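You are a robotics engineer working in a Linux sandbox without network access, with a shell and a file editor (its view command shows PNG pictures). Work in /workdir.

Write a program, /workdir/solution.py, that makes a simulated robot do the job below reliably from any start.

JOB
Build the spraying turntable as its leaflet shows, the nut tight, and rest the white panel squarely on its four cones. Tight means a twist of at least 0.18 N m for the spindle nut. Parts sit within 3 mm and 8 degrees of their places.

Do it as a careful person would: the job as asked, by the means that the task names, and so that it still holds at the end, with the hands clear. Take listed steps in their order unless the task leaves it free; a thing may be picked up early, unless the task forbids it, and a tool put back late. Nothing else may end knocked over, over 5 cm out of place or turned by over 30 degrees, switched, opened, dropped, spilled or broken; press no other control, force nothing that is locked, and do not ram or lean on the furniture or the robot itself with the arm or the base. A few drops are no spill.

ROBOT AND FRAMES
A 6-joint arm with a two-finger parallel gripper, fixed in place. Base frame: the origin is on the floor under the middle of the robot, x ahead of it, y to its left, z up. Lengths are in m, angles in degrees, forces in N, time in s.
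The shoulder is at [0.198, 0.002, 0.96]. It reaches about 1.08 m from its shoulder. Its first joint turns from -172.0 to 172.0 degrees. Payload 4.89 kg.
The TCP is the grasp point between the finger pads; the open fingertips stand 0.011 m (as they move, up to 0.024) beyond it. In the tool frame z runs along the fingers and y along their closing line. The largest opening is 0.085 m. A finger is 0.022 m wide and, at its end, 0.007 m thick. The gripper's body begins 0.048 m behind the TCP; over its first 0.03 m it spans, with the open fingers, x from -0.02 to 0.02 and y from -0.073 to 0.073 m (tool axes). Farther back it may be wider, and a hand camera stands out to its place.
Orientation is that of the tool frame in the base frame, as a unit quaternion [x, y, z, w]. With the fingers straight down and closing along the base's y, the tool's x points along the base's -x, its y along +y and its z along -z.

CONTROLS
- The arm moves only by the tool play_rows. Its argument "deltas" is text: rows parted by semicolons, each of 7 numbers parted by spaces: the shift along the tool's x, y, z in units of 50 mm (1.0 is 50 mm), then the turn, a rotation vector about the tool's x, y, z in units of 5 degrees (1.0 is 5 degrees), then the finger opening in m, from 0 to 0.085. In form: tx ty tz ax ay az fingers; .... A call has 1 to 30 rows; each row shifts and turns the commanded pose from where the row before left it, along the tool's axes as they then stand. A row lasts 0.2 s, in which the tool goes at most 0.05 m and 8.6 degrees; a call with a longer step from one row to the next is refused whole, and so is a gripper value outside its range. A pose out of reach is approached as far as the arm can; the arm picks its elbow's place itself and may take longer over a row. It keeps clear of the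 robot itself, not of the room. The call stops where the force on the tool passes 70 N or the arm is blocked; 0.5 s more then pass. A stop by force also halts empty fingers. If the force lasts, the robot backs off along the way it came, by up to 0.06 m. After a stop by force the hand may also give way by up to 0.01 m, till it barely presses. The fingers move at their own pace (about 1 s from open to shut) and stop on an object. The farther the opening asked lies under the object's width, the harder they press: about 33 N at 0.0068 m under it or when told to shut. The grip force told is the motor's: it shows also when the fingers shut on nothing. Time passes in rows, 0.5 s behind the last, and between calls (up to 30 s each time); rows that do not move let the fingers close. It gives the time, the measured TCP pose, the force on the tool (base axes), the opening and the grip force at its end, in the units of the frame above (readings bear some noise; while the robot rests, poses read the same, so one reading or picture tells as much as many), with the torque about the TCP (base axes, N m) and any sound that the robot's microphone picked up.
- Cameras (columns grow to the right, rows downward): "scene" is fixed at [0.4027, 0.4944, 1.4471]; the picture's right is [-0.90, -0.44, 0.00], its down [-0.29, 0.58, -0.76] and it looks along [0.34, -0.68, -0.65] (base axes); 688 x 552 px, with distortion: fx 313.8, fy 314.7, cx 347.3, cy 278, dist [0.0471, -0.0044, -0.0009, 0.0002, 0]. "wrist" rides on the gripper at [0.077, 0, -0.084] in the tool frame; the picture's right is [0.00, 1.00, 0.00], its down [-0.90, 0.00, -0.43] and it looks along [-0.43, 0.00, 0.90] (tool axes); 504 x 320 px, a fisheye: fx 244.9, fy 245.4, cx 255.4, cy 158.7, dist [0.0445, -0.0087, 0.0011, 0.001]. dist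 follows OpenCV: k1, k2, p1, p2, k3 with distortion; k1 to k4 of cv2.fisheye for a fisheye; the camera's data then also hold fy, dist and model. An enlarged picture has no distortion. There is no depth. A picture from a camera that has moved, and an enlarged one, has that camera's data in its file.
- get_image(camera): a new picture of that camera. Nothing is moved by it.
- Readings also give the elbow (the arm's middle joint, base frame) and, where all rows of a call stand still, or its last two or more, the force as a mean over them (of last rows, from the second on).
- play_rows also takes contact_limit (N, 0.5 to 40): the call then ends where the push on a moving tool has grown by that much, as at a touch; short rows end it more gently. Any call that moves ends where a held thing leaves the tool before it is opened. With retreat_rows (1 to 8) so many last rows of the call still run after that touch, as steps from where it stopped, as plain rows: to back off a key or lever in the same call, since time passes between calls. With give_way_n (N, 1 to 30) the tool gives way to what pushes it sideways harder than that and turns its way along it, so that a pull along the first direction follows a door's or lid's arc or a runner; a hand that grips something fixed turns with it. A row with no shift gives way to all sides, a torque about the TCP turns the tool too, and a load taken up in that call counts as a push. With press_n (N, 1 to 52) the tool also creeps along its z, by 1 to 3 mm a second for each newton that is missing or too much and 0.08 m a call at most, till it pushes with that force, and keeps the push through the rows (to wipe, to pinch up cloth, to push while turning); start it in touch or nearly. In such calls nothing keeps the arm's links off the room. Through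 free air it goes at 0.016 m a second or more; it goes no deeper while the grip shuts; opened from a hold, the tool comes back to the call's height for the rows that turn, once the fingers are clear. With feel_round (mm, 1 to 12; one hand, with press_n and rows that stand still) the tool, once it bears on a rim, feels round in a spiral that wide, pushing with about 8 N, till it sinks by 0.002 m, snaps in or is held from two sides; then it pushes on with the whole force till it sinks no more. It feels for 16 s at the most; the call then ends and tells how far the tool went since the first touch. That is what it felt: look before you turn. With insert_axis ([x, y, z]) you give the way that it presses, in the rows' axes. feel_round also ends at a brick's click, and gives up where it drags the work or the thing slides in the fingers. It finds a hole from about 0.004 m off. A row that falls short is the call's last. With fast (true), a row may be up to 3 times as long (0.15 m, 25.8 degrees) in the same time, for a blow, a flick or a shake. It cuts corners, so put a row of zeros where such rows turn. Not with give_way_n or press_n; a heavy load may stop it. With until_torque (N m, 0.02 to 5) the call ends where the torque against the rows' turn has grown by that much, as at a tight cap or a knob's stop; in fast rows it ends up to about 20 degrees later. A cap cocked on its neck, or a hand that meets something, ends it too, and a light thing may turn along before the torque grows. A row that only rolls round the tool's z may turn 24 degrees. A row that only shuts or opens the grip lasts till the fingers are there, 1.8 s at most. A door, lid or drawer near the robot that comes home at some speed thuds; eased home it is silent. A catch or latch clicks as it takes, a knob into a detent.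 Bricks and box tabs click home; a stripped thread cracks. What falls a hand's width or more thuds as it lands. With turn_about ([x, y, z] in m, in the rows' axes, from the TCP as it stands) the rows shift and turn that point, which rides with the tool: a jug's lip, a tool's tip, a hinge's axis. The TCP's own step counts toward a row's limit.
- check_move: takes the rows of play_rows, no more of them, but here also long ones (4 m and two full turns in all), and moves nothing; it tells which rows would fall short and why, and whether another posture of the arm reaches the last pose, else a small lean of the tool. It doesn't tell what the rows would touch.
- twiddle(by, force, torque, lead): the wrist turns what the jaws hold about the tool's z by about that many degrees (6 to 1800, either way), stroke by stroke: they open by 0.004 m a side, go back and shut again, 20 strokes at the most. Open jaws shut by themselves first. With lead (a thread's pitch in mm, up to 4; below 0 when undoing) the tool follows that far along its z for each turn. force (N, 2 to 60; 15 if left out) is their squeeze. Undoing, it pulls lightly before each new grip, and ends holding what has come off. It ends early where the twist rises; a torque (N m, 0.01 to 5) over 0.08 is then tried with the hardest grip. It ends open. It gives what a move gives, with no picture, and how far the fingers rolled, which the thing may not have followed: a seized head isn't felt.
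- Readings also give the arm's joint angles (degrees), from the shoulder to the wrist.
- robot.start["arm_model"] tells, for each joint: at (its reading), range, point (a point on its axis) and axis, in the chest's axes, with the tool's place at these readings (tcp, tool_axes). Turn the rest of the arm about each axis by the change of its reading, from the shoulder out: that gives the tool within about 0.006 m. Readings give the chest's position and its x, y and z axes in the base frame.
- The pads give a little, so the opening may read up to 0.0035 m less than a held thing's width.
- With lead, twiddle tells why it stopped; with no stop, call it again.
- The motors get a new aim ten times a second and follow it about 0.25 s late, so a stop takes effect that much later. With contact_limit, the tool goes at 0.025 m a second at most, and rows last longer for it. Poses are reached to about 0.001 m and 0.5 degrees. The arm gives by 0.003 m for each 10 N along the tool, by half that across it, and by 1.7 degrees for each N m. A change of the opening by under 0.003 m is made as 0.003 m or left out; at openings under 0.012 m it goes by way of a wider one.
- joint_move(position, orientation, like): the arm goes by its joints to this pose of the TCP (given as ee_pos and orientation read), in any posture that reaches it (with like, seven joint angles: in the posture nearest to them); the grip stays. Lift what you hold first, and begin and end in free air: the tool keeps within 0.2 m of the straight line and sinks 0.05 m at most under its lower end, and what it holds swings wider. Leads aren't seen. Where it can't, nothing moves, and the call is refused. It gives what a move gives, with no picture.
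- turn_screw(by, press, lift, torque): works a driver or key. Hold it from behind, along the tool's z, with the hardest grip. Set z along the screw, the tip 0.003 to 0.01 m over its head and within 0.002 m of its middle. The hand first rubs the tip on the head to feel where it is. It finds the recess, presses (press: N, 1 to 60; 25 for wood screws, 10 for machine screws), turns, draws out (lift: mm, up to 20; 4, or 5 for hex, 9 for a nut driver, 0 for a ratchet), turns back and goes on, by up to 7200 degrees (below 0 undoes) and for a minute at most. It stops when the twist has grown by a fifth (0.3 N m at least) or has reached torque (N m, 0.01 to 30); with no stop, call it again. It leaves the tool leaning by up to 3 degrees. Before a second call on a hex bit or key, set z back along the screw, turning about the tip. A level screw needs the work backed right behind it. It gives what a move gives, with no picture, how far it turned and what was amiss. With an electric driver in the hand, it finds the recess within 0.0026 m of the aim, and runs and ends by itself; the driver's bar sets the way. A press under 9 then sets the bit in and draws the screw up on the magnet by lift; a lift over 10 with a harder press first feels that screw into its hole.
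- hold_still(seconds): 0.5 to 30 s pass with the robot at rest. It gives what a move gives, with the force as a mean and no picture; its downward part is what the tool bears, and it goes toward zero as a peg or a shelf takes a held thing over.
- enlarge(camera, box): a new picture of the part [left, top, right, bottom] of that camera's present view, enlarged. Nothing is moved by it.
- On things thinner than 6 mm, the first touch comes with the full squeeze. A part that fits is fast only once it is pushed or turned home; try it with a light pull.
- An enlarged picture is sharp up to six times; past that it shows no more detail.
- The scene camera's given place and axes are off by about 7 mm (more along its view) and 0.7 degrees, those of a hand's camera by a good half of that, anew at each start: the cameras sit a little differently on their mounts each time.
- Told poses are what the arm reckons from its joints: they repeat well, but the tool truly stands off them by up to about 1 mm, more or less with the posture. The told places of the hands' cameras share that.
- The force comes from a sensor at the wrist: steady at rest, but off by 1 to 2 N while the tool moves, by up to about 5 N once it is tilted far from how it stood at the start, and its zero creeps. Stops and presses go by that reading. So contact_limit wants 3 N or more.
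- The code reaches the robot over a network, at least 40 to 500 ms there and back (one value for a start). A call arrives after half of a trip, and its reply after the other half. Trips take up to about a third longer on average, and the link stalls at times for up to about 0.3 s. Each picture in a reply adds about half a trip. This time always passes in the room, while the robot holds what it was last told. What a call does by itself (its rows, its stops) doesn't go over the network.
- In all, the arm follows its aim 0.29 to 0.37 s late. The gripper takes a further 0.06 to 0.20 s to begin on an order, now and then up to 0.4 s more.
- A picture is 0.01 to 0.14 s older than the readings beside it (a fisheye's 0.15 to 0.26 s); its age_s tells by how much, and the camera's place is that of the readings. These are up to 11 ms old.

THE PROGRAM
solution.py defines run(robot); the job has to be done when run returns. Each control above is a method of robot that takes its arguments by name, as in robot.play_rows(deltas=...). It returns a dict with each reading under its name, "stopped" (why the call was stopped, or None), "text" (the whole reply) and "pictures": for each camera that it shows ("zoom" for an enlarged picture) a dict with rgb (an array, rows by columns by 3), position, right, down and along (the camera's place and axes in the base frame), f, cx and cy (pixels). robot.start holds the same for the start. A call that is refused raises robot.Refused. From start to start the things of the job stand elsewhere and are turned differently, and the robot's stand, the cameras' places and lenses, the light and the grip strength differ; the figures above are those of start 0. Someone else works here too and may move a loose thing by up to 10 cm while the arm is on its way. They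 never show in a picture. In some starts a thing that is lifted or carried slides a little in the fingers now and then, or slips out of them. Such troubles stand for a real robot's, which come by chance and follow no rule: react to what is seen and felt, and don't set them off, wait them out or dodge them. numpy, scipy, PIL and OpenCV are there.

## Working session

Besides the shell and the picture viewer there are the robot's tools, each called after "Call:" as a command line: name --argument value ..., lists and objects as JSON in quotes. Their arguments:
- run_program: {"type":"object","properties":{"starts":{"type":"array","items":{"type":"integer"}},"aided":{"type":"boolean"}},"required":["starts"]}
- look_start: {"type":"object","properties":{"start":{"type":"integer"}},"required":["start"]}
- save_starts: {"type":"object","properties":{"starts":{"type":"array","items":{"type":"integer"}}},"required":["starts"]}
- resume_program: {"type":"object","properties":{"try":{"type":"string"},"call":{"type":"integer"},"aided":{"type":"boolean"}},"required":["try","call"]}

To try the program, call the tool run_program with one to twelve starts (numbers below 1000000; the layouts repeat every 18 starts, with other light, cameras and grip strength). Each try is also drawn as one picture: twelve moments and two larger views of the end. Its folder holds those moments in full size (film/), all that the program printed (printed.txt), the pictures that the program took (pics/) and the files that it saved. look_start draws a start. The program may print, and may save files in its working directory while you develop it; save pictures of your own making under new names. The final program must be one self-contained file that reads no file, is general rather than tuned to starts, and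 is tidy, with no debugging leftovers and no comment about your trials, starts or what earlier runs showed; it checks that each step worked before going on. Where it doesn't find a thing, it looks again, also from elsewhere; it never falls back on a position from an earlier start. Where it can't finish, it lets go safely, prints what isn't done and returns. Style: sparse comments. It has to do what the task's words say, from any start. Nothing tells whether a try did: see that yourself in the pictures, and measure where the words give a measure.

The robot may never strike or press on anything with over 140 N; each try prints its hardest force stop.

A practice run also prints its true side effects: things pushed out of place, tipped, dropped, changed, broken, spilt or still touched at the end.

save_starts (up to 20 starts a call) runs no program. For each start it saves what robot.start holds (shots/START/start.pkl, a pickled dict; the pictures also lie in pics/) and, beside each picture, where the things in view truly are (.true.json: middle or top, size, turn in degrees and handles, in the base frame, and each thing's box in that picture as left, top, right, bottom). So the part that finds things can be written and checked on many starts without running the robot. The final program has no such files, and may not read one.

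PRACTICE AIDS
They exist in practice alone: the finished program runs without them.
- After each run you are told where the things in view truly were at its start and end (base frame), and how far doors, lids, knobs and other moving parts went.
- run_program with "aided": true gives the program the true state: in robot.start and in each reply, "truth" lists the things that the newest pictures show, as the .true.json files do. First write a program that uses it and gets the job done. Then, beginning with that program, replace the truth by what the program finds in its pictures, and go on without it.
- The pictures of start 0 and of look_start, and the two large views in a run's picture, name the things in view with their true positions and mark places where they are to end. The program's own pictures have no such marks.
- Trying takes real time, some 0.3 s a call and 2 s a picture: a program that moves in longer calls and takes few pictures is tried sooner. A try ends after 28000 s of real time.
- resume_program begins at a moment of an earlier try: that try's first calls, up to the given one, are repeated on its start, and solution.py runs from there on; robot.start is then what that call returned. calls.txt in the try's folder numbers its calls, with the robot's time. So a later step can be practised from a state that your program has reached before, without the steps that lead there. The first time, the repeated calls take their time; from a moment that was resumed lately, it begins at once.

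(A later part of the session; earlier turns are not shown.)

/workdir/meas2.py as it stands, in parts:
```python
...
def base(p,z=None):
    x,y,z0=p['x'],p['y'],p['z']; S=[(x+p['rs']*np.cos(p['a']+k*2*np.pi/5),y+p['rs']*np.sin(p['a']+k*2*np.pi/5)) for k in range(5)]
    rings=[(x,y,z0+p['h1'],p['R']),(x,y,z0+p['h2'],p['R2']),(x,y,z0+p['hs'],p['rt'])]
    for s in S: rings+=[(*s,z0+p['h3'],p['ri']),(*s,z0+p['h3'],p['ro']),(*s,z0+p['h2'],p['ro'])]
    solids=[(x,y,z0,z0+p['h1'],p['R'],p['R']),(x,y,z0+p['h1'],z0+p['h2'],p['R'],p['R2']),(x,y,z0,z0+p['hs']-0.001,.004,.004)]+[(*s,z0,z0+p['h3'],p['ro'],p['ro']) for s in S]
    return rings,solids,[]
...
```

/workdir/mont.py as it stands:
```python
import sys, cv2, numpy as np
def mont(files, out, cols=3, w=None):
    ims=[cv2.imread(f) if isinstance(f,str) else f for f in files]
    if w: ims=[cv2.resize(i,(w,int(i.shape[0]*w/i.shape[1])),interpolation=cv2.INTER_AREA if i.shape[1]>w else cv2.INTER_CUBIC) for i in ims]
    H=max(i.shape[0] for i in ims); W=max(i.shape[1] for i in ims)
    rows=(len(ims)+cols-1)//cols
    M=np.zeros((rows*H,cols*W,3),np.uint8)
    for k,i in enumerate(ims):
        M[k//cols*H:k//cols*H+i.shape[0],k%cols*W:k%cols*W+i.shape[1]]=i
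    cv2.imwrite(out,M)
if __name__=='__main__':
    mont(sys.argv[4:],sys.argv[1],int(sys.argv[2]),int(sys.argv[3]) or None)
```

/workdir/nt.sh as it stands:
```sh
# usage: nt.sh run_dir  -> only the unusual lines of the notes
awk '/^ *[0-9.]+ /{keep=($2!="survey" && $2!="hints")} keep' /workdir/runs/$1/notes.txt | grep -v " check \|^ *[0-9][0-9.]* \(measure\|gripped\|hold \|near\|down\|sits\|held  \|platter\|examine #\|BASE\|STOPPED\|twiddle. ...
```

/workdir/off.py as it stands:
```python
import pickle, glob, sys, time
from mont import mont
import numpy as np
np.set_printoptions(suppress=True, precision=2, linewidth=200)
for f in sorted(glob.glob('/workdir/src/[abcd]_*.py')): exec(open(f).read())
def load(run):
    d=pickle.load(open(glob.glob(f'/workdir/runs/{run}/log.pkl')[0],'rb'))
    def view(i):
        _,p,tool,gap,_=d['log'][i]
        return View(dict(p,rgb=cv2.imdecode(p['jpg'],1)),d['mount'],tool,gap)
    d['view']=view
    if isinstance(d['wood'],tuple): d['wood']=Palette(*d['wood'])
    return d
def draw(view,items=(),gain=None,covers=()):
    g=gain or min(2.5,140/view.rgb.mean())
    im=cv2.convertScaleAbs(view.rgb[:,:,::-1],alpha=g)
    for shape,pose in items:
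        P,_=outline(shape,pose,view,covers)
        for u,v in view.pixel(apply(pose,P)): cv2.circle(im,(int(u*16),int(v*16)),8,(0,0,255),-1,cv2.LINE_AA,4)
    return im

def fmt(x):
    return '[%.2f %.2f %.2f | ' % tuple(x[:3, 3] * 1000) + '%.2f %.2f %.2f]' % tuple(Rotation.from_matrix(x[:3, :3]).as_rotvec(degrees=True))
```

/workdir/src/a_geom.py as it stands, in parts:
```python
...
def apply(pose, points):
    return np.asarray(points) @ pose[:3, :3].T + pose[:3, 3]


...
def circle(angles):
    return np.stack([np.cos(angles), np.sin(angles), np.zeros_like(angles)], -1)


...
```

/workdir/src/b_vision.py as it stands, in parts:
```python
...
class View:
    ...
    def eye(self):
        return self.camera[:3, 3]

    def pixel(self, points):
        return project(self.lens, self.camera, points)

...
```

Call:
run_program --starts '[20,22,23,25,29,32]'

```text
start 20: the program ran to its end; ended at 836 s after 565 calls; force stops 0; side effects: none; picture: runs/013_start20/film.png
truly, at the start (base frame, m): ball caster middle [0.491, -0.262, 0.761], turned 69.0 degrees; ball caster middle [0.609, -0.578, 0.761], turned -23.0 degrees; ball caster middle [0.457, -0.579, 0.761], turned -167.0 degrees; ball caster middle [0.583, -0.49, 0.761], turned 14.0 degrees; ball caster middle [0.561, -0.396, 0.761], turned 73.0 degrees; nylon bush middle [0.473, -0.338, 0.775], turned 150.0 degrees; platter middle [0.664, -0.017, 0.761], turned -95.0 degrees; retaining collar middle [0.483, -0.126, 0.753], turned 179.0 degrees; painting cone middle [0.497, -0.204, 0.774], turned -38.0 degrees; painting cone middle [0.498, -0.462, 0.774], turned 12.0 degrees; painting cone middle [0.55, -0.566, 0.774], turned 143.0 degrees; painting cone middle [0.438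, -0.522, 0.774], turned -41.0 degrees; primed panel middle [0.707, -0.477, 0.756], turned -87.0 degrees; spindle nut middle [0.466, 0.107, 0.756], turned 119.0 degrees
truly, at the end (base frame, m): ball caster middle [0.672, -0.247, 0.777], turned 38.0 degrees; ball caster middle [0.63, -0.19, 0.777], turned -3.0 degrees; ball caster middle [0.563, -0.212, 0.777], turned 78.0 degrees; ball caster middle [0.563, -0.282, 0.777], turned 116.0 degrees; ball caster middle [0.631, -0.304, 0.777], turned 54.0 degrees; nylon bush middle [0.473, -0.338, 0.775], turned 150.0 degrees; platter middle [0.664, -0.017, 0.761], turned -95.0 degrees; retaining collar middle [0.483, -0.126, 0.753], turned 179.0 degrees; painting cone middle [0.497, -0.204, 0.774], turned -38.0 degrees; painting cone middle [0.498, -0.462, 0.774], turned 12.0 degrees; painting cone middle [0.55, -0.566, 0.774], turned 143.0 degrees; painting cone middle [0.438, -0.522, 0.774], turned -41.0 degrees; primed panel middle [0.707, -0.477, 0.756], turned -87.0 degrees; spindle nut middle [0.466, 0.107, 0.756], turned 119.0 degrees; turntable base middle [0.612, -0.247, 0.795], turned -90.0 degrees; turntable parts board middle [0.602, -0.247, 0.744], turned -90.0 degrees
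Looking again: the caster slipped out.
Looking again: the caster slipped out.
Looking again: the caster slipped out.
Looking again: the caster slipped out.
Looking again: the caster slipped out.
Looking again: the caster slipped out.
Not done: 1 x bush, 1 x platter, 1 x collar, 1 x nut, 4 x cone, 1 x panel, tightening the nut.
cpu 238 built 5

start 22: the program ran to its end; ended at 1464 s after 887 calls; force stops 0; side effects: none; picture: runs/013_start22/film.png
truly, at the start (base frame, m): ball caster middle [0.641, -0.365, 0.761], turned 123.0 degrees; ball caster middle [0.718, -0.335, 0.761], turned -59.0 degrees; ball caster middle [0.599, -0.234, 0.761], turned 58.0 degrees; ball caster middle [0.628, 0.018, 0.761], turned 45.0 degrees; ball caster middle [0.597, -0.191, 0.761], turned -113.0 degrees; nylon bush middle [0.54, 0.044, 0.775], turned 58.0 degrees; platter middle [0.696, 0.201, 0.761], turned -107.0 degrees; retaining collar middle [0.542, -0.027, 0.753], turned 175.0 degrees; painting cone middle [0.587, -0.084, 0.774], turned -10.0 degrees; painting cone middle [0.715, -0.453, 0.774], turned -3.0 degrees; painting cone middle [0.699, -0.214, 0.774], turned 63.0 degrees; painting cone middle [0.717, -0.262, 0.774], turned -52.0 degrees; primed panel middle [0.807, -0.327, 0.756], turned -87.0 degrees; spindle nut middle [0.543, -0.104, 0.756], turned 97.0 degrees
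truly, at the end (base frame, m): ball caster middle [0.729, -0.197, 0.761], turned 135.0 degrees; ball caster middle [0.73, -0.155, 0.777], turned -76.0 degrees; ball caster middle [0.73, -0.04, 0.777], turned 41.0 degrees; ball caster middle [0.663, -0.062, 0.777], turned -79.0 degrees; ball caster middle [0.772, -0.097, 0.777], turned -77.0 degrees; nylon bush middle [0.54, 0.044, 0.775], turned 58.0 degrees; platter middle [0.696, 0.201, 0.761], turned -107.0 degrees; retaining collar middle [0.542, -0.027, 0.753], turned 175.0 degrees; painting cone middle [0.587, -0.084, 0.774], turned -10.0 degrees; painting cone middle [0.715, -0.453, 0.774], turned -3.0 degrees; painting cone middle [0.699, -0.214, 0.774], turned 63.0 degrees; painting cone middle [0.717, -0.262, 0.774], turned -52.0 degrees; primed panel middle [0.807, -0.327, 0.756], turned -87.0 degrees; spindle nut middle [0.543, -0.104, 0.756], turned 97.0 degrees; turntable base middle [0.711, -0.097, 0.795], turned -90.0 degrees; turntable parts board middle [0.702, -0.097, 0.744], turned -90.0 degrees
Looking again: the caster slipped out.
Looking again: the caster slipped out.
Looking again: the caster slipped out.
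Looking again: the caster slipped out.
Looking again: the caster cannot be reached.
Looking again: the caster slipped out.
Looking again: the caster cannot be reached.
Looking again: the caster cannot be reached.
Looking again: the caster cannot be reached.
Looking again: the caster cannot be reached.
Looking again: the caster cannot be reached.
Looking again: the caster cannot be reached.
Looking again: the caster cannot be reached.
Looking again: the caster cannot be reached.
Looking again: the caster cannot be reached.
Looking again: the caster cannot be reached.
Looking again: the caster cannot be reached.
Looking again: the caster cannot be reached.
Looking again: the caster cannot be reached.
Stopped: the caster failed again and again.
Not done: 1 x caster, 1 x bush, 1 x platter, 1 x collar, 1 x nut, 4 x cone, 1 x panel, tightening the nut.
cpu 443 built 4

start 23: the program ran to its end; ended at 1048 s after 556 calls; force stops 0; side effects: none; picture: runs/013_start23/film.png
truly, at the start (base frame, m): ball caster middle [0.603, -0.052, 0.761], turned 140.0 degrees; ball caster middle [0.604, -0.37, 0.761], turned -17.0 degrees; ball caster middle [0.65, -0.019, 0.761], turned -55.0 degrees; ball caster middle [0.717, -0.345, 0.761], turned 31.0 degrees; ball caster middle [0.647, -0.115, 0.761], turned -31.0 degrees; nylon bush middle [0.615, 0.314, 0.775], turned 171.0 degrees; platter middle [0.792, 0.203, 0.761], turned -90.0 degrees; retaining collar middle [0.62, 0.183, 0.753], turned 68.0 degrees; painting cone middle [0.68, -0.251, 0.774], turned -82.0 degrees; painting cone middle [0.668, -0.168, 0.774], turned -98.0 degrees; painting cone middle [0.687, -0.298, 0.774], turned -177.0 degrees; painting cone middle [0.783, -0.349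, 0.774], turned -80.0 degrees; primed panel middle [0.857, -0.277, 0.756], turned -87.0 degrees; spindle nut middle [0.668, 0.074, 0.756], turned -122.0 degrees
truly, at the end (base frame, m): ball caster middle [0.822, -0.047, 0.777], turned 130.0 degrees; ball caster middle [0.62, -0.35, 0.76], turned -179.0 degrees; ball caster middle [0.78, -0.103, 0.777], turned -131.0 degrees; ball caster middle [0.781, 0.011, 0.777], turned 56.0 degrees; ball caster middle [0.699, -0.335, 0.761], turned 170.0 degrees; nylon bush middle [0.615, 0.314, 0.775], turned 171.0 degrees; platter middle [0.792, 0.203, 0.761], turned -90.0 degrees; retaining collar middle [0.62, 0.183, 0.753], turned 68.0 degrees; painting cone middle [0.68, -0.251, 0.774], turned -82.0 degrees; painting cone middle [0.668, -0.168, 0.774], turned -98.0 degrees; painting cone middle [0.687, -0.298, 0.774], turned -177.0 degrees; painting cone middle [0.783, -0.349, 0.774], turned -80.0 degrees; primed panel middle [0.857, -0.277, 0.756], turned -87.0 degrees; spindle nut middle [0.668, 0.074, 0.756], turned -122.0 degrees; turntable base middle [0.762, -0.047, 0.795], turned -90.0 degrees; turntable parts board middle [0.752, -0.047, 0.744], turned -90.0 degrees
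Looking again: the caster slipped out.
Looking again: the caster slipped out.
Looking again: the caster slipped out.
Looking again: the caster slipped out.
Looking again: the caster slipped out.
Looking again: the arm was stopped on its way.
Looking again: the arm was stopped on its way.
Looking again: the arm was stopped on its way.
Looking again: the arm was stopped on its way.
Looking again: the arm was stopped on its way.
Looking again: the arm was stopped on its way.
Looking again: the arm was stopped on its way.
Looking again: the arm was stopped on its way.
Looking again: the arm was stopped on its way.
Looking again: the arm was stopped on its way.
Stopped: the caster failed again and again.
Not done: 2 x caster, 1 x bush, 1 x platter, 1 x collar, 1 x nut, 4 x cone, 1 x panel, tightening the nut.
cpu 395 built 3

start 25: the program ran to its end; ended at 1316 s after 676 calls; force stops 0; side effects: none; picture: runs/013_start25/film.png
truly, at the start (base frame, m): ball caster middle [0.558, -0.35, 0.761], turned 41.0 degrees; ball caster middle [0.636, -0.268, 0.761], turned -137.0 degrees; ball caster middle [0.549, -0.455, 0.761], turned -148.0 degrees; ball caster middle [0.647, -0.507, 0.761], turned 153.0 degrees; ball caster middle [0.62, -0.436, 0.761], turned -157.0 degrees; nylon bush middle [0.705, -0.018, 0.775], turned -135.0 degrees; platter middle [0.773, 0.182, 0.761], turned -83.0 degrees; retaining collar middle [0.6, -0.127, 0.753], turned 177.0 degrees; painting cone middle [0.759, -0.494, 0.774], turned 124.0 degrees; painting cone middle [0.6, -0.505, 0.774], turned -70.0 degrees; painting cone middle [0.585, -0.241, 0.774], turned 42.0 degrees; painting cone middle [0.652, -0.345, 0.774], turned 98.0 degrees; primed panel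 middle [0.807, -0.377, 0.756], turned -87.0 degrees; spindle nut middle [0.55, 0.178, 0.756], turned 50.0 degrees
truly, at the end (base frame, m): ball caster middle [0.731, -0.203, 0.777], turned 21.0 degrees; ball caster middle [0.772, -0.147, 0.777], turned -138.0 degrees; ball caster middle [0.73, -0.09, 0.777], turned -126.0 degrees; ball caster middle [0.613, -0.221, 0.76], turned -113.0 degrees; ball caster middle [0.588, -0.25, 0.76], turned -14.0 degrees; nylon bush middle [0.705, -0.018, 0.775], turned -135.0 degrees; platter middle [0.773, 0.182, 0.761], turned -83.0 degrees; retaining collar middle [0.6, -0.127, 0.753], turned 177.0 degrees; painting cone middle [0.759, -0.494, 0.774], turned 124.0 degrees; painting cone middle [0.6, -0.505, 0.774], turned -70.0 degrees; painting cone middle [0.588, -0.224, 0.774], turned 44.0 degrees; painting cone middle [0.652, -0.345, 0.774], turned 98.0 degrees; primed panel middle [0.807, -0.377, 0.756], turned -87.0 degrees; spindle nut middle [0.55, 0.178, 0.756], turned 50.0 degrees; turntable base middle [0.712, -0.147, 0.795], turned -90.0 degrees; turntable parts board middle [0.702, -0.147, 0.744], turned -90.0 degrees
Looking again: the caster slipped out.
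Looking again: the caster slipped out.
Looking again: the caster slipped out.
Looking again: the caster slipped out.
Looking again: the caster slipped out.
Looking again: the caster slipped out.
Stopped: the caster failed again and again.
Not done: 2 x caster, 1 x bush, 1 x platter, 1 x collar, 1 x nut, 4 x cone, 1 x panel, tightening the nut.
cpu 593 built 3

start 29: the program ran to its end; ended at 1623 s after 786 calls; force stops 0; side effects: none; picture: runs/013_start29/film.png
truly, at the start (base frame, m): ball caster middle [0.5, -0.26, 0.761], turned -113.0 degrees; ball caster middle [0.515, -0.085, 0.761], turned -123.0 degrees; ball caster middle [0.677, -0.4, 0.761], turned 28.0 degrees; ball caster middle [0.62, -0.302, 0.761], turned -73.0 degrees; ball caster middle [0.56, -0.421, 0.761], turned 155.0 degrees; nylon bush middle [0.537, 0.033, 0.775], turned -90.0 degrees; platter middle [0.754, 0.23, 0.761], turned -4.0 degrees; retaining collar middle [0.512, 0.087, 0.753], turned 163.0 degrees; painting cone middle [0.526, -0.208, 0.774], turned -69.0 degrees; painting cone middle [0.732, -0.432, 0.774], turned 179.0 degrees; painting cone middle [0.493, -0.139, 0.774], turned 177.0 degrees; painting cone middle [0.657, -0.355, 0.774], turned -25.0 degrees; primed panel middle [0.765, -0.297, 0.756], turned -109.0 degrees; spindle nut middle [0.537, -0.019, 0.756], turned 71.0 degrees; turntable base middle [0.662, -0.097, 0.795], turned -90.0 degrees; turntable parts board middle [0.652, -0.097, 0.744], turned -90.0 degrees
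truly, at the end (base frame, m): ball caster middle [0.614, -0.132, 0.777], turned -58.0 degrees; ball caster middle [0.613, -0.061, 0.777], turned -68.0 degrees; ball caster middle [0.722, -0.096, 0.777], turned 57.0 degrees; ball caster middle [0.68, -0.04, 0.777], turned -39.0 degrees; ball caster middle [0.681, -0.154, 0.777], turned 135.0 degrees; nylon bush middle [0.537, 0.033, 0.775], turned -90.0 degrees; platter middle [0.754, 0.23, 0.761], turned -4.0 degrees; retaining collar middle [0.512, 0.087, 0.753], turned 163.0 degrees; painting cone middle [0.526, -0.208, 0.774], turned -69.0 degrees; painting cone middle [0.732, -0.432, 0.774], turned 179.0 degrees; painting cone middle [0.493, -0.139, 0.774], turned 177.0 degrees; painting cone middle [0.657, -0.355, 0.774], turned -25.0 degrees; primed panel middle [0.765, -0.297, 0.756], turned -109.0 degrees; spindle nut middle [0.537, -0.019, 0.756], turned 71.0 degrees; turntable base middle [0.662, -0.097, 0.795], turned -90.0 degrees; turntable parts board middle [0.652, -0.097, 0.744], turned -90.0 degrees
Looking again: the caster slipped out.
Looking again: the caster slipped out.
Looking again: the caster slipped out.
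Looking again: the arm was stopped on its way.
Looking again: the caster slipped out.
Looking again: the fingers met something beside the caster.
Looking again: the caster slipped out.
Not done: 1 x bush, 1 x platter, 1 x collar, 1 x nut, 4 x cone, 1 x panel, tightening the nut.
cpu 690 built 5

start 32: the program ran to its end; ended at 1947 s after 1030 calls; force stops 0; side effects: none; picture: runs/013_start32/film.png
truly, at the start (base frame, m): ball caster middle [0.529, -0.47, 0.761], turned 62.0 degrees; ball caster middle [0.656, -0.502, 0.761], turned 33.0 degrees; ball caster middle [0.5, -0.321, 0.761], turned -148.0 degrees; ball caster middle [0.481, -0.173, 0.761], turned -61.0 degrees; ball caster middle [0.446, -0.351, 0.761], turned 121.0 degrees; nylon bush middle [0.653, 0.037, 0.775], turned -82.0 degrees; platter middle [0.663, 0.192, 0.761], turned 165.0 degrees; retaining collar middle [0.468, -0.121, 0.753], turned 37.0 degrees; painting cone middle [0.578, -0.289, 0.774], turned 28.0 degrees; painting cone middle [0.46, -0.237, 0.774], turned 154.0 degrees; painting cone middle [0.592, -0.338, 0.774], turned -19.0 degrees; painting cone middle [0.53, -0.411, 0.774], turned 84.0 degrees; primed panel middle [0.672, -0.336, 0.756], turned 71.0 degrees; spindle nut middle [0.517, 0.194, 0.756], turned 3.0 degrees; turntable base middle [0.612, -0.147, 0.795], turned -90.0 degrees; turntable parts board middle [0.602, -0.147, 0.744], turned -90.0 degrees
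truly, at the end (base frame, m): ball caster middle [0.63, -0.09, 0.777], turned 131.0 degrees; ball caster middle [0.645, -0.375, 0.776], turned 36.0 degrees; ball caster middle [0.564, -0.182, 0.777], turned -36.0 degrees; ball caster middle [0.672, -0.147, 0.777], turned -81.0 degrees; ball caster middle [0.631, -0.204, 0.777], turned 104.0 degrees; nylon bush middle [0.653, 0.037, 0.775], turned -82.0 degrees; platter middle [0.663, 0.192, 0.761], turned 165.0 degrees; retaining collar middle [0.468, -0.121, 0.753], turned 37.0 degrees; painting cone middle [0.578, -0.289, 0.774], turned 28.0 degrees; painting cone middle [0.46, -0.236, 0.774], turned 153.0 degrees; painting cone middle [0.592, -0.338, 0.774], turned -19.0 degrees; painting cone middle [0.406, -0.231, 0.751], turned -62.0 degrees; primed panel middle [0.672, -0.336, 0.756], turned 71.0 degrees; spindle nut middle [0.517, 0.194, 0.756], turned 3.0 degrees; turntable base middle [0.612, -0.147, 0.795], turned -90.0 degrees; turntable parts board middle [0.602, -0.147, 0.744], turned -90.0 degrees
Looking again: the caster slipped out.
Looking again: the caster slipped out.
Looking again: the caster slipped out.
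Looking again: the caster cannot be reached.
Looking again: the caster slipped out.
Looking again: the caster cannot be reached.
Looking again: the caster cannot be reached.
Looking again: the caster slipped out.
Looking again: the caster cannot be reached.
Looking again: the caster cannot be reached.
Looking again: the caster cannot be reached.
Looking again: the caster cannot be reached.
Looking again: the caster cannot be reached.
Looking again: the caster cannot be reached.
Looking again: the caster cannot be reached.
Looking again: the caster cannot be reached.
Looking again: the caster cannot be reached.
Looking again: the caster cannot be reached.
Looking again: the caster cannot be reached.
Stopped: the caster failed again and again.
Not done: 1 x caster, 1 x bush, 1 x platter, 1 x collar, 1 x nut, 4 x cone, 1 x panel, tightening the nut.
cpu 680 built 4
```

```bash
cd /workdir; sh nt.sh 013_start23 | head -70; grep STOPPED runs/013_start23/notes.txt | grep -v "held thing" | head -3 | cut -c1-400;  grep STOPPED runs/013_start29/notes.txt | grep -v "held thing" | head -3 | cut -c1-400
```

```text
  94.8 DROP caster 3 9 
 100.8 LOST [] [823.4 -45.9 827.1 | -0.4 179.9 0.5] 
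 100.8 SETBACK the caster slipped out 
 144.0 examine 
 144.0 examine 
 186.6 examine 
    caster [796.2 -14.8 763.8 | 0.0 0.0 0.0] 0.56 #4 v44
 219.2 LOST [] [647.7 -114.8 898.1 | -23.3 -178.0 -0.0] 
 219.2 SETBACK the caster slipped out 
 259.3 examine 
    caster [796.2 -14.8 763.6 | 0.0 0.0 0.0] 0.74 #9 v64
 277.7 examine 
    caster [646.4 -131.6 737.6 | 21.4 15.7 -105.9] 0.30 #11 v66
 320.4 examine 
 320.4 examine 
 339.7 examine 
 339.7 examine 
 358.8 examine 
    caster [852.6 -345.1 762.7 | 135.7 4.1 -114.8] 0.30 #13 v72
 377.9 examine 
    caster [645.1 -130.8 759.0 | 83.2 56.7 -85.8] 0.54 #15 v74
 451.9 LOST [] [781.9 -103.0 828.5 | -30.4 -177.3 -0.4] 
 451.9 SETBACK the caster slipped out 
 495.8 examine 
    caster [645.1 -130.7 759.0 | 83.8 56.9 -85.7] 0.57 #25 v99
 515.9 examine 
    caster [783.6 -101.9 767.6 | 28.7 9.5 -141.1] 0.62 #27 v101
 555.3 touch  [618.5 -96.7 777.8 | 0.4 179.8 0.2] 
 555.3 set down 0 [618.3 -84.2 759.1 | 69.7 69.2 -68.8] 
 579.8 DROP caster 2 15 
 587.0 LOST [] [781.7 -103.1 829.1 | -69.3 165.7 0.0] 
 587.0 SETBACK the caster slipped out 
 631.7 examine 
    caster [783.5 -102.0 767.1 | 28.8 9.6 -140.7] 0.75 #35 v124
 651.9 examine 
    caster [618.2 -84.2 758.7 | 69.3 68.4 -70.2] 0.57 #37 v126
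 683.5 DROP caster 8 14 
 690.5 LOST [] [779.8 -101.6 826.8 | 76.5 -162.5 -0.2] 
 690.5 SETBACK the caster slipped out 
 734.8 examine 
    caster [783.8 -102.1 767.1 | 28.7 9.5 -140.9] 0.68 #42 v146
 754.6 examine 
    caster [618.1 -84.2 758.6 | 68.9 68.6 -69.9] 0.56 #44 v148
 775.3 examine 
    caster [783.6 -102.0 767.3 | 28.6 9.4 -141.1] 0.73 #46 v150
 818.1 examine 
    caster [764.6 -157.6 769.7 | 105.9 107.3 -34.4] 0.68 #48 v152
 906.7 touch  [619.3 -357.9 774.3 | -104.3 103.9 38.2] 
 906.7 set down -40 [618.9 -359.4 762.1 | -77.5 77.4 64.3] 
 993.2 SETBACK the arm was stopped on its way 
 998.9 SETBACK the arm was stopped on its way 
1003.2 SETBACK the arm was stopped on its way 
1007.6 SETBACK the arm was stopped on its way 
1011.9 SETBACK the arm was stopped on its way 
1016.2 SETBACK the arm was stopped on its way 
1020.5 SETBACK the arm was stopped on its way 
1024.9 SETBACK the arm was stopped on its way 
1029.3 SETBACK the arm was stopped on its way 
1033.6 SETBACK the arm was stopped on its way 
1033.6 Traceback (most recent call last):
  File "solution.py", line 1382, in run
    job.build()
    ~~~~~~~~~^^
  File "solution.py", line 1346, in build
    raise Trouble(f'the {step} failed again and again')
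<run_path>.Trouble: the caster failed again and again
 
  99.0 STOPPED [] 0.0115 
 585.2 STOPPED [] 0.0105 
 688.7 STOPPED [] 0.0111 
 185.4 STOPPED [] 0.0117 
 341.1 STOPPED [] 0.0112 
 455.6 STOPPED [] 0.0112 
```

```bash
cd /workdir; sh nt.sh 013_start25 | head -110
```

```text
 157.7 DROP caster 1 16 
 164.7 LOST [] [729.6 -88.4 827.2 | 24.1 -178.1 0.4] 
 164.7 SETBACK the caster slipped out 
 203.6 examine 
 203.6 examine 
 245.4 examine 
 245.4 examine 
 263.8 examine 
 263.8 examine 
 282.2 examine 
    caster [633.7 -436.9 759.7 | 54.5 78.1 -54.0] 0.60 #14 v58
 315.3 SLID [1.6 -0.6 -3.6 | -0.1 -1.6 -0.0] 0.7478 0.7712 0.0218 #19 v63
 354.7 touch  [617.4 -422.7 778.9 | -126.7 -126.7 -1.3] 
 354.7 set down 0.9854 [618.3 -409.4 759.5 | 69.7 68.6 -67.7] 
 379.9 DROP caster 0 14 
 386.5 LOST [] [666.3 -182.1 828.6 | 0.2 179.7 1.1] 
 386.5 SETBACK the caster slipped out 
 426.0 examine 
    caster [626.3 -408.7 759.0 | 69.7 68.9 -69.9] 0.52 #27 v86
 472.4 touch  [569.4 -339.2 774.1 | -94.5 -93.9 -49.1] 
 472.4 set down 54.83 [568.6 -321.5 746.9 | 0.2 -0.1 89.5] 
 499.1 DROP caster 2 14 
 505.7 LOST [] [664.0 -181.8 828.3 | -0.5 180.0 0.2] 
 505.7 SETBACK the caster slipped out 
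 544.9 examine 
 544.9 examine 
 586.6 examine 
 586.6 examine 
 606.0 examine 
 606.0 examine 
 625.3 examine 
    caster [466.0 -360.9 765.2 | -3.0 79.3 3.6] 0.25 #35 v115
 645.1 examine 
    caster [652.8 -429.7 759.2 | -51.1 77.1 52.7] 0.50 #37 v117
 672.4 DROP caster 2 4 
 677.4 LOST [] [570.0 -322.3 900.0 | -0.0 -179.9 -0.4] 
 677.4 SETBACK the caster slipped out 
 717.2 examine 
    caster [652.8 -429.5 759.3 | -50.9 77.6 52.1] 0.53 #42 v137
 737.5 examine 
 737.5 examine 
 779.3 examine 
 779.3 examine 
 798.1 examine 
 798.1 examine 
 817.0 examine 
    caster [463.1 -378.4 766.7 | -1.2 85.7 1.3] 0.28 #44 v145
 836.6 examine 
    caster [482.6 -516.3 787.2 | 139.7 0.2 -113.4] 0.42 #46 v147
 856.7 examine 
    caster [469.5 -170.2 790.5 | -38.2 165.1 3.6] 0.21 #48 v149
 876.6 examine 
    caster [557.8 266.9 748.2 | 137.9 0.4 -115.3] 0.29 #50 v151
 896.1 examine 
 896.1 examine 
 914.5 examine 
 914.5 examine 
 954.2 touch  [669.2 -446.4 777.8 | -127.1 -127.5 -0.2] 
 954.2 set down -0.05905 [668.4 -434.1 759.1 | 69.6 69.6 -70.5] 
 986.5 LOST [] [662.5 -456.7 893.8 | -108.2 107.6 32.9] 
 986.5 SETBACK the caster slipped out 
1027.8 examine 
1027.8 examine 
1069.6 examine 
1069.6 examine 
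1088.3 examine 
1088.3 examine 
1107.2 examine 
    caster [484.2 -377.1 768.5 | -133.4 0.2 120.7] 0.28 #58 v184
1126.8 examine 
    caster [610.7 -469.5 759.2 | 8.8 89.0 -8.9] 0.62 #60 v186
1146.2 examine 
    caster [469.2 -512.5 796.8 | 77.7 81.4 -60.0] 0.35 #62 v188
1165.7 examine 
    caster [455.8 -160.5 792.3 | 7.4 91.6 -7.2] 0.22 #64 v190
1184.9 examine 
1184.9 examine 
1203.7 examine 
1203.7 examine 
1241.0 touch  [667.6 -445.8 777.2 | -0.4 -180.0 0.2] 
1241.0 set down 0 [668.0 -434.2 758.7 | 67.8 68.7 -69.8] 
1281.5 touch  [569.4 -336.5 772.4 | -93.5 -93.2 -50.0] 
1281.5 set down 56.18 [568.3 -320.9 749.0 | 0.6 0.6 89.8] 
1308.5 DROP caster 3 9 
1314.1 LOST [] [665.5 -182.2 827.7 | 0.2 -179.9 -0.5] 
1314.1 SETBACK the caster slipped out 
1314.1 Traceback (most recent call last):
  File "solution.py", line 1382, in run
    job.build()
    ~~~~~~~~~^^
  File "solution.py", line 1346, in build
    raise Trouble(f'the {step} failed again and again')
<run_path>.Trouble: the caster failed again and again
 
```

```bash
cd /workdir; awk '$1+0>=818 && $1+0<1005' runs/013_start23/notes.txt | cut -c1-330 | grep -v "check every" | head -40; grep -n "STOPPED" runs/013_start29/notes.txt | cut -c1-300; tail -45 runs/013_start23/calls.txt | head -24 | cut -c1-250
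```

```text
 818.1 examine 
 818.1 examine #49 v153
 832.5 measure caster [784.1 -101.5 767.4 | 29.8 10.0 -140.7] 0.8039 (0.32 0.58 0.32) #50 v154
 836.4 measure caster [783.9 -101.8 767.6 | 30.0 10.0 -140.7] 0.9047 (-0.20 -0.32 0.18) #51 v155
 847.0 gripped 0.0221 32.9 [-2.6, -0.1, 3.1] [773.0 -109.7 797.8 | -48.9 149.1 11.1] (-0.50 -0.06 1.05) 0.022 0.036 [-0.0 0.0 32.0 | -180.0 0.0 0.0] 
 847.0 hold [-0.7 -0.8 33.4 | -179.9 0.6 -0.0] (0.84 0.14 0.01) 0.7771 #52 v156
 855.1 held  [-0.2 -0.5 0.1 | -0.0 -0.6 -0.0] 0.7771 0.7593 0.0221 #53 v157
 860.7 near (0.12 -0.12 11.00) [-1.0, 0.4, -0.5] 
 862.4 down (0.39 -0.53 -1.00) [-0.3, -0.8, 1.0] 
 866.2 sits caster (-0.62 0.10 0.03) 0.6224 0.8192 #54 v158
 874.7 measure caster [764.6 -157.1 769.6 | 105.2 107.8 -33.6] 0.5721 (-0.06 0.52 -0.02) #55 v159
 878.5 measure caster [764.2 -157.1 769.7 | 105.3 107.4 -34.1] 0.615 (-0.32 0.02 0.01) #56 v160
 889.4 gripped 0.0221 35.7 [-0.5, 0.2, 0.8] [764.6 -166.2 777.6 | -123.8 -126.6 -4.3] (0.20 -0.16 -0.50) 0.022 0.036 [-12.2 -0.0 -1.5 | 0.0 40.0 -0.0] 
 889.4 hold [9.0 0.4 8.4 | -0.2 -38.8 0.1] (0.49 0.48 0.21) 0.61 #57 v161
 906.7 touch ["stopped in row 1: the force on the tool changed by as much as was asked; the commanded pose now lies on the row's line, as far along as the tool got"] [619.3 -357.9 774.3 | -104.3 103.9 38.2] 
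 906.7 set down -40 [618.9 -359.4 762.1 | -77.5 77.4 64.3] 
 919.3 measure caster [725.0 -318.2 748.4 | 0.0 0.0 0.0] 0.802 (-0.10 -0.58 -0.00) #58 v162
 923.2 measure caster [724.6 -318.1 748.3 | 0.0 0.0 0.0] 0.8334 (-0.37 0.10 -0.13) #59 v163
 934.1 gripped 0.0221 35.3 [-0.3, -0.6, 0.0] [724.4 -317.8 780.2 | -0.4 -179.7 -0.5] (-0.23 0.31 -0.06) 0.022 0.036 [0.0 0.0 32.0 | 0.0 180.0 0.0] 
 934.1 hold [-0.1 -0.4 32.0 | 0.4 179.8 0.5] (-0.35 0.09 -0.06) 0.7257 #60 v164
 941.4 held  [0.0 -0.2 -0.9 | 0.1 0.2 0.0] 0.7257 0.7296 0.0216 #61 v165
 947.0 near (-0.77 -0.37 11.42) [-1.2, -0.4, 0.3] 
 948.6 down (0.07 0.02 0.32) [-0.7, -0.1, 0.7] 
 952.2 sits caster (-0.11 0.17 0.30) 0.3005 0.8713 #62 v166
 962.4 measure caster [618.1 -83.6 758.5 | 69.0 68.8 -69.7] 0.6691 (0.04 0.61 -0.07) #63 v167
 966.2 measure caster [618.1 -83.5 758.6 | 69.2 68.8 -69.7] 0.7796 (0.00 0.08 0.10) #64 v168
 977.0 gripped 0.0216 32.8 [0.6, 1.0, 0.2] [617.7 -108.7 776.2 | -108.1 107.9 32.4] (-0.32 -0.30 -0.40) 0.022 0.036 [-17.8 0.0 25.0 | 158.9 -0.0 84.5] 
 977.0 hold [-11.9 -0.7 29.7 | 159.8 0.1 81.6] (0.38 1.19 -0.51) 0.7739 #65 v169
 990.1 STOPPED ['the forearm leant on something, up to 96 N', 'hardest press of base, trunk or arm so far: 95 N', 'stops so far: 1', 'stopped in row 14: the arm was blocked (forearm on something outside); the commanded pose is now the measured one'] 0.0216 
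 993.2 SETBACK the arm was stopped on its way 
 997.1 STOPPED ['the forearm leant on something, up to 61 N', 'hardest press of base, trunk or arm so far: 95 N', 'stops so far: 2', 'stopped in row 4: the arm was blocked (forearm on something outside); the commanded pose is now the measured one'] 0.0216 
 998.9 SETBACK the arm was stopped on its way 
1001.5 STOPPED ['the forearm leant on something, up to 76 N', 'hardest press of base, trunk or arm so far: 95 N', 'stops so far: 3', 'stopped in row 3: the arm was blocked (forearm on something outside); the commanded pose is now the measured one'] 0.0216 
1003.2 SETBACK the arm was stopped on its way 
33: 185.4 STOPPED [] 0.0117 
73: 341.1 STOPPED [] 0.0112 
104: 455.6 STOPPED [] 0.0112 
176: 765.6 STOPPED ['the forearm leant on something, up to 80 N', 'hardest press of base, trunk or arm so far: 79 N', 'stops so far: 1', 'stopped in row 16: the arm was blocked (forearm on something outside); the commanded pose is now the measured one'] 0.0216 
218: 912.7 STOPPED ['hardest press of base, trunk or arm so far: 79 N', 'stops so far: 1'] 0.0112 
310:1310.0 STOPPED ['hardest press of base, trunk or arm so far: 79 N', 'stops so far: 1'] 0.0112 
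512 971.6 s play_rows
513 972.9 s hold_still
514 974.1 s play_rows
515 975.4 s hold_still
516 977.0 s play_rows
517 977.3 s enlarge
518 978.0 s check_move
519 979.7 s play_rows
520 986.6 s play_rows
521 990.1 s play_rows
522 993.2 s hold_still
523 993.7 s check_move
524 994.8 s play_rows
525 997.1 s play_rows
526 998.9 s hold_still
527 999.3 s check_move
528 1001.5 s play_rows
529 1003.2 s hold_still
530 1003.7 s check_move
531 1005.8 s play_rows
532 1007.6 s hold_still
533 1008.1 s check_move
534 1010.1 s play_rows
535 1011.9 s hold_still
```

```bash
cd /workdir; python3 - <<'E'
import pickle,glob,numpy as np
np.set_printoptions(suppress=True,precision=4,linewidth=200)
f=sorted(glob.glob('shots/*/start.pkl'))[0]
s=pickle.load(open(f,'rb')); print(f,[k for k in s]); 
for k,v in s['arm_model'].items(): print(k,np.array(v))
print(s['joint angles'],s['elbow'],s['ee_pos'],s['chest position'],s['chest axes'])
E
ls runs/013_start23/film; awk '$1+0>=735 && $1+0<800' runs/013_start29/notes.txt | cut -c1-330 | grep -v "check every"; grep -h "set down" runs/013*/notes.txt | awk '$4>20 || $4<-20' | cut -c1-100
```

```text
shots/0/start.pkl ['stopped', 'text', 'clock', 'ee_pos', 'orientation', 'force', 'ft_torque', 'finger_gap', 'grip_force', 'joint angles', 'elbow', 'chest position', 'chest axes', 'pictures', 'arm_model']
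at [-89.32 -10.46   0.   112.32 101.86  90.   -89.31]
range [[-170.  170.]
 [ -95.  112.]
 [   0.    0.]
 [   2.  164.]
 [ -66.  273.]
 [-170.  170.]
 [-175.  175.]]
point [[ 0.06    0.      0.    ]
 [ 0.198   0.0016  0.    ]
 [ 0.198   0.0016  0.    ]
 [ 0.0661  0.0773  0.4179]
 [ 0.0706 -0.3064  0.3374]
 [ 0.1976 -0.3049  0.3374]
 [ 0.1988 -0.4048  0.2374]]
axis [[ 0.      0.      1.    ]
 [ 0.9999  0.0119  0.    ]
 [ 0.      0.      0.    ]
 [ 0.9999  0.0119  0.    ]
 [-0.9999 -0.0119  0.    ]
 [-0.0119  0.9999  0.    ]
 [ 0.0001  0.     -1.    ]]
slides [False False False False False False False]
tcp [ 0.1988 -0.4049  0.0954]
tool_axes [[-1.      0.0001 -0.0001]
 [ 0.0001  1.      0.    ]
 [ 0.0001  0.     -1.    ]]
[-89.3, -10.5, 0.0, 112.3, 101.9, 90.0, -89.3] [0.0659, 0.077, 1.378] [0.1986, -0.405, 1.0556] [0.0, -0.0, 0.96] [[1.0, 0.0, 0.0], [0.0, 1.0, 0.0], [0.0, 0.0, 1.0]]
00_0s.png
01_40s.png
02_64s.png
03_99s.png
04_144s.png
05_215s.png
06_332s.png
07_412s.png
08_564s.png
09_810s.png
10_899s.png
11_1048s.png
 735.8 measure caster [642.8 -434.0 759.4 | 68.7 69.7 -68.7] 0.6195 (0.58 1.05 -0.09) #45 v117
 739.9 measure caster [642.8 -434.2 759.3 | 68.7 69.3 -69.1] 0.7217 (0.07 -0.20 -0.08) #46 v118
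 750.5 gripped 0.0216 39.3 [0.0, -0.1, -1.4] [643.5 -458.4 775.2 | -108.8 107.7 33.3] (0.46 -0.41 -0.39) 0.022 0.036 [-16.2 -0.0 23.9 | 158.9 -0.0 84.5] 
 750.5 hold [-11.4 -0.0 26.7 | -158.4 0.1 -84.2] (0.30 0.08 0.02) 0.829 #47 v119
 750.5 check would fall short: row 7, 8 (row 7: joint 3 at its end (1 is at the shoulder); short by 0.002 m and 11.0 degrees; another posture of the arm reaches the last pose) 
 750.5 check would fall short: row 7, 8, 9 (row 7: joint 3 at its end (1 is at the shoulder); short by 0.002 m and 11.0 degrees; another posture of the arm reaches the last pose) 
 765.6 STOPPED ['the forearm leant on something, up to 80 N', 'hardest press of base, trunk or arm so far: 79 N', 'stops so far: 1', 'stopped in row 16: the arm was blocked (forearm on something outside); the commanded pose is now the measured one'] 0.0216 
 767.3 SETBACK the arm was stopped on its way 
 767.3 check would fall short: row 2 (row 2: joint 3 at its end (1 is at the shoulder); short by 0.011 m and 3.0 degrees; another posture of the arm reaches the last pose) 
 767.3 check would fall short: row 2 (row 2: joint 3 at its end (1 is at the shoulder); short by 0.026 m and 4.0 degrees; another posture of the arm reaches the last pose) 
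 777.8 touch ['hardest press of base, trunk or arm so far: 79 N', 'stops so far: 1', "stopped in row 1: the force on the tool changed by as much as was asked; the commanded pose now lies on the row's line, as far along as the tool got"] [532.5 177.5 773.6 | -0.1 -124.1 0.1] 
 777.8 set down 55.97 [516.8 177.4 749.2 | 0.0 -1.0 -179.7] 
 516.4 set down -40 [592.9 -460.7 762.5 | -86.8 49.6 44.7] 
 561.4 set down 56.44 [592.7 -472.5 748.2 | -0.4 -0.1 -120.3] 
 235.3 set down -20.13 [765.1 52.8 749.4 | 0.4 -0.0 44.7] 
 543.0 set down -30.53 [665.5 -359.4 758.5 | -69.2 68.8 69.2] 
 769.5 set down -40 [590.7 -222.4 750.7 | 0.8 -0.0 0.3] 
 809.5 set down 54.72 [615.0 -396.5 751.5 | -0.4 1.0 -150.4] 
 906.7 set down -40 [618.9 -359.4 762.1 | -77.5 77.4 64.3] 
 472.4 set down 54.83 [568.6 -321.5 746.9 | 0.2 -0.1 89.5] 
1281.5 set down 56.18 [568.3 -320.9 749.0 | 0.6 0.6 89.8] 
 722.9 set down 54.53 [566.5 -297.1 748.8 | -0.1 -0.3 -149.8] 
 777.8 set down 55.97 [516.8 177.4 749.2 | 0.0 -1.0 -179.7] 
1578.5 set down 56.26 [516.4 203.2 748.6 | 0.3 -0.8 179.7] 
 510.8 set down 55.94 [518.7 -495.2 747.0 | -0.0 0.6 -180.0] 
1092.9 set down 56.14 [467.2 29.9 749.5 | -0.3 -0.2 179.6] 
1204.9 set down 54.75 [468.4 -420.5 747.5 | 0.1 0.2 -179.6] 
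```

View /workdir/runs/013_start23/film.png

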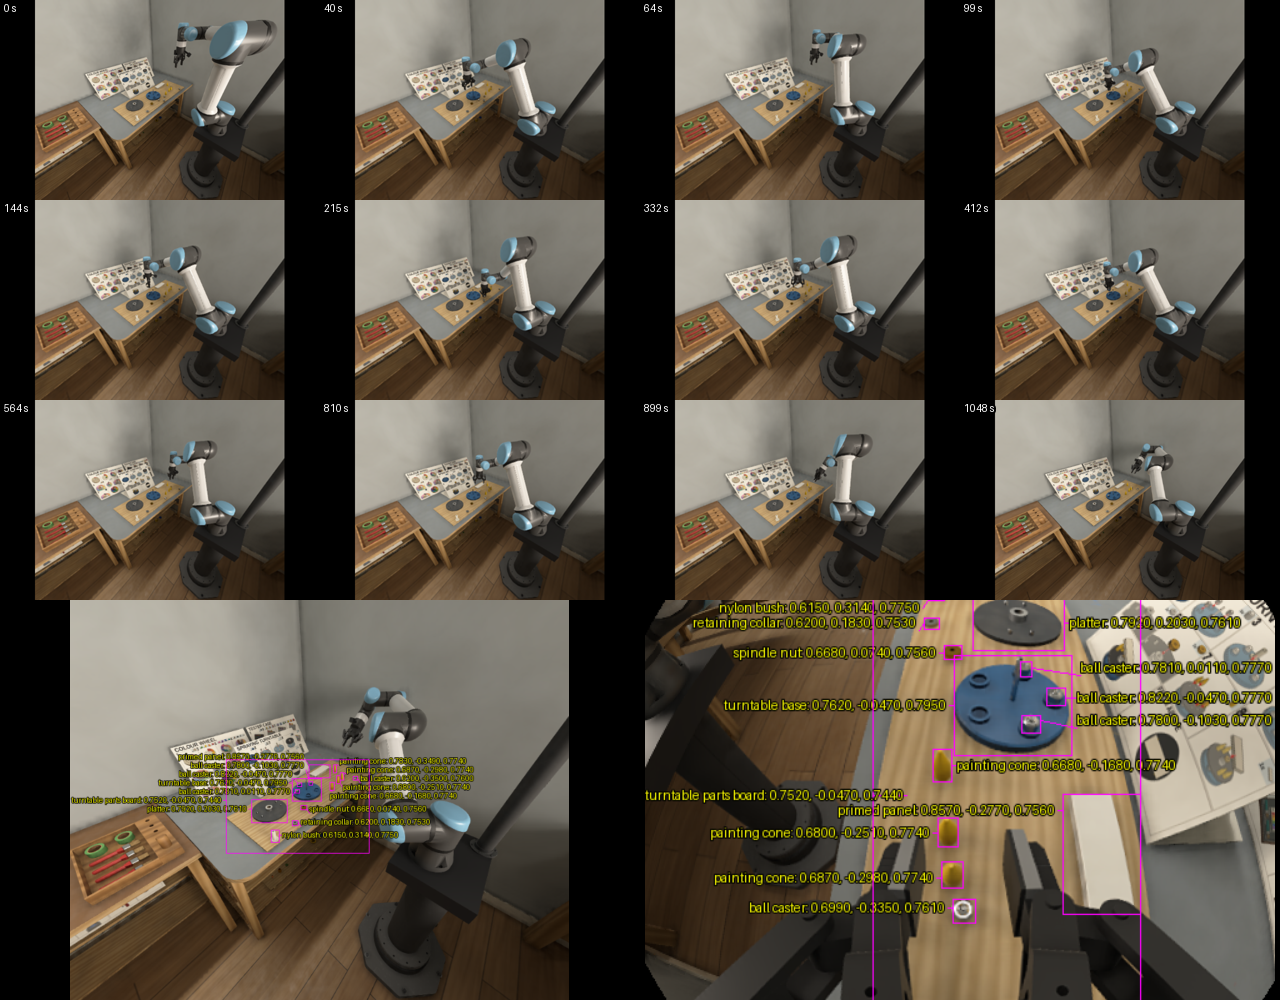

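```bash
cd /workdir; ls shots | tr '\n' ' '; ls shots/5 runs/013_start23/pics | head -20; cat > t13.py <<'E'
from off import *
import json
# rectify the survey's fisheye views onto planes to find the walls
out=[]
for run in ('013_start23','013_start29','012_start13','012_start17'):
    d=load(run); base=d['base']
    vs=[d['view'](i) for i in range(1,26)]
    vs=[v for v in vs if v.lens['dist'] is not None]
    v=min(vs,key=lambda v:v.eye[1])
    print(run,fmt(base),v.eye-base[:3,3])
    im=cv2.resize(draw(v),None,fx=1.5,fy=1.5,interpolation=cv2.INTER_CUBIC)
    for y,c in ((-0.5,(0,0,255)),(-0.6,(0,255,0)),(-0.7,(255,0,0))):
        for z in (-0.009,-base[2,3]):
            for u,w in v.pixel(apply(base,np.linspace((-0.9,y,z),(0.5,y,z),90)))*1.5: cv2.circle(im,(int(u),int(w)),1,c,-1)
    out.append(im)
mont(out,'o.png',2)
E
python3 t13.py
```

```text
0 1 10 11 12 13 14 15 16 17 2 3 4 5 6 7 8 9 runs/013_start23/pics:
000_scene.json
000_scene.png
000_wrist.json
000_wrist.png
004_wrist.json
004_wrist.png
008_wrist.json
008_wrist.png
011_zoom.json
011_zoom.png
015_zoom.json
015_zoom.png
019_zoom.json
019_zoom.png
023_zoom.json
023_zoom.png
027_zoom.json
027_zoom.png
031_zoom.json
013_start23 [762.89 -46.40 748.09 | 0.00 0.00 0.21] [-0.14 -0.29  0.41]
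013_start29 [661.68 -97.47 748.47 | 0.00 0.00 0.00] [-0.14 -0.29  0.41]
012_start13 [610.80 -246.13 749.54 | 0.00 0.00 0.07] [-0.14 -0.29  0.4 ]
012_start17 [611.82 -47.74 747.44 | 0.00 0.00 0.02] [-0.14 -0.29  0.41]
```

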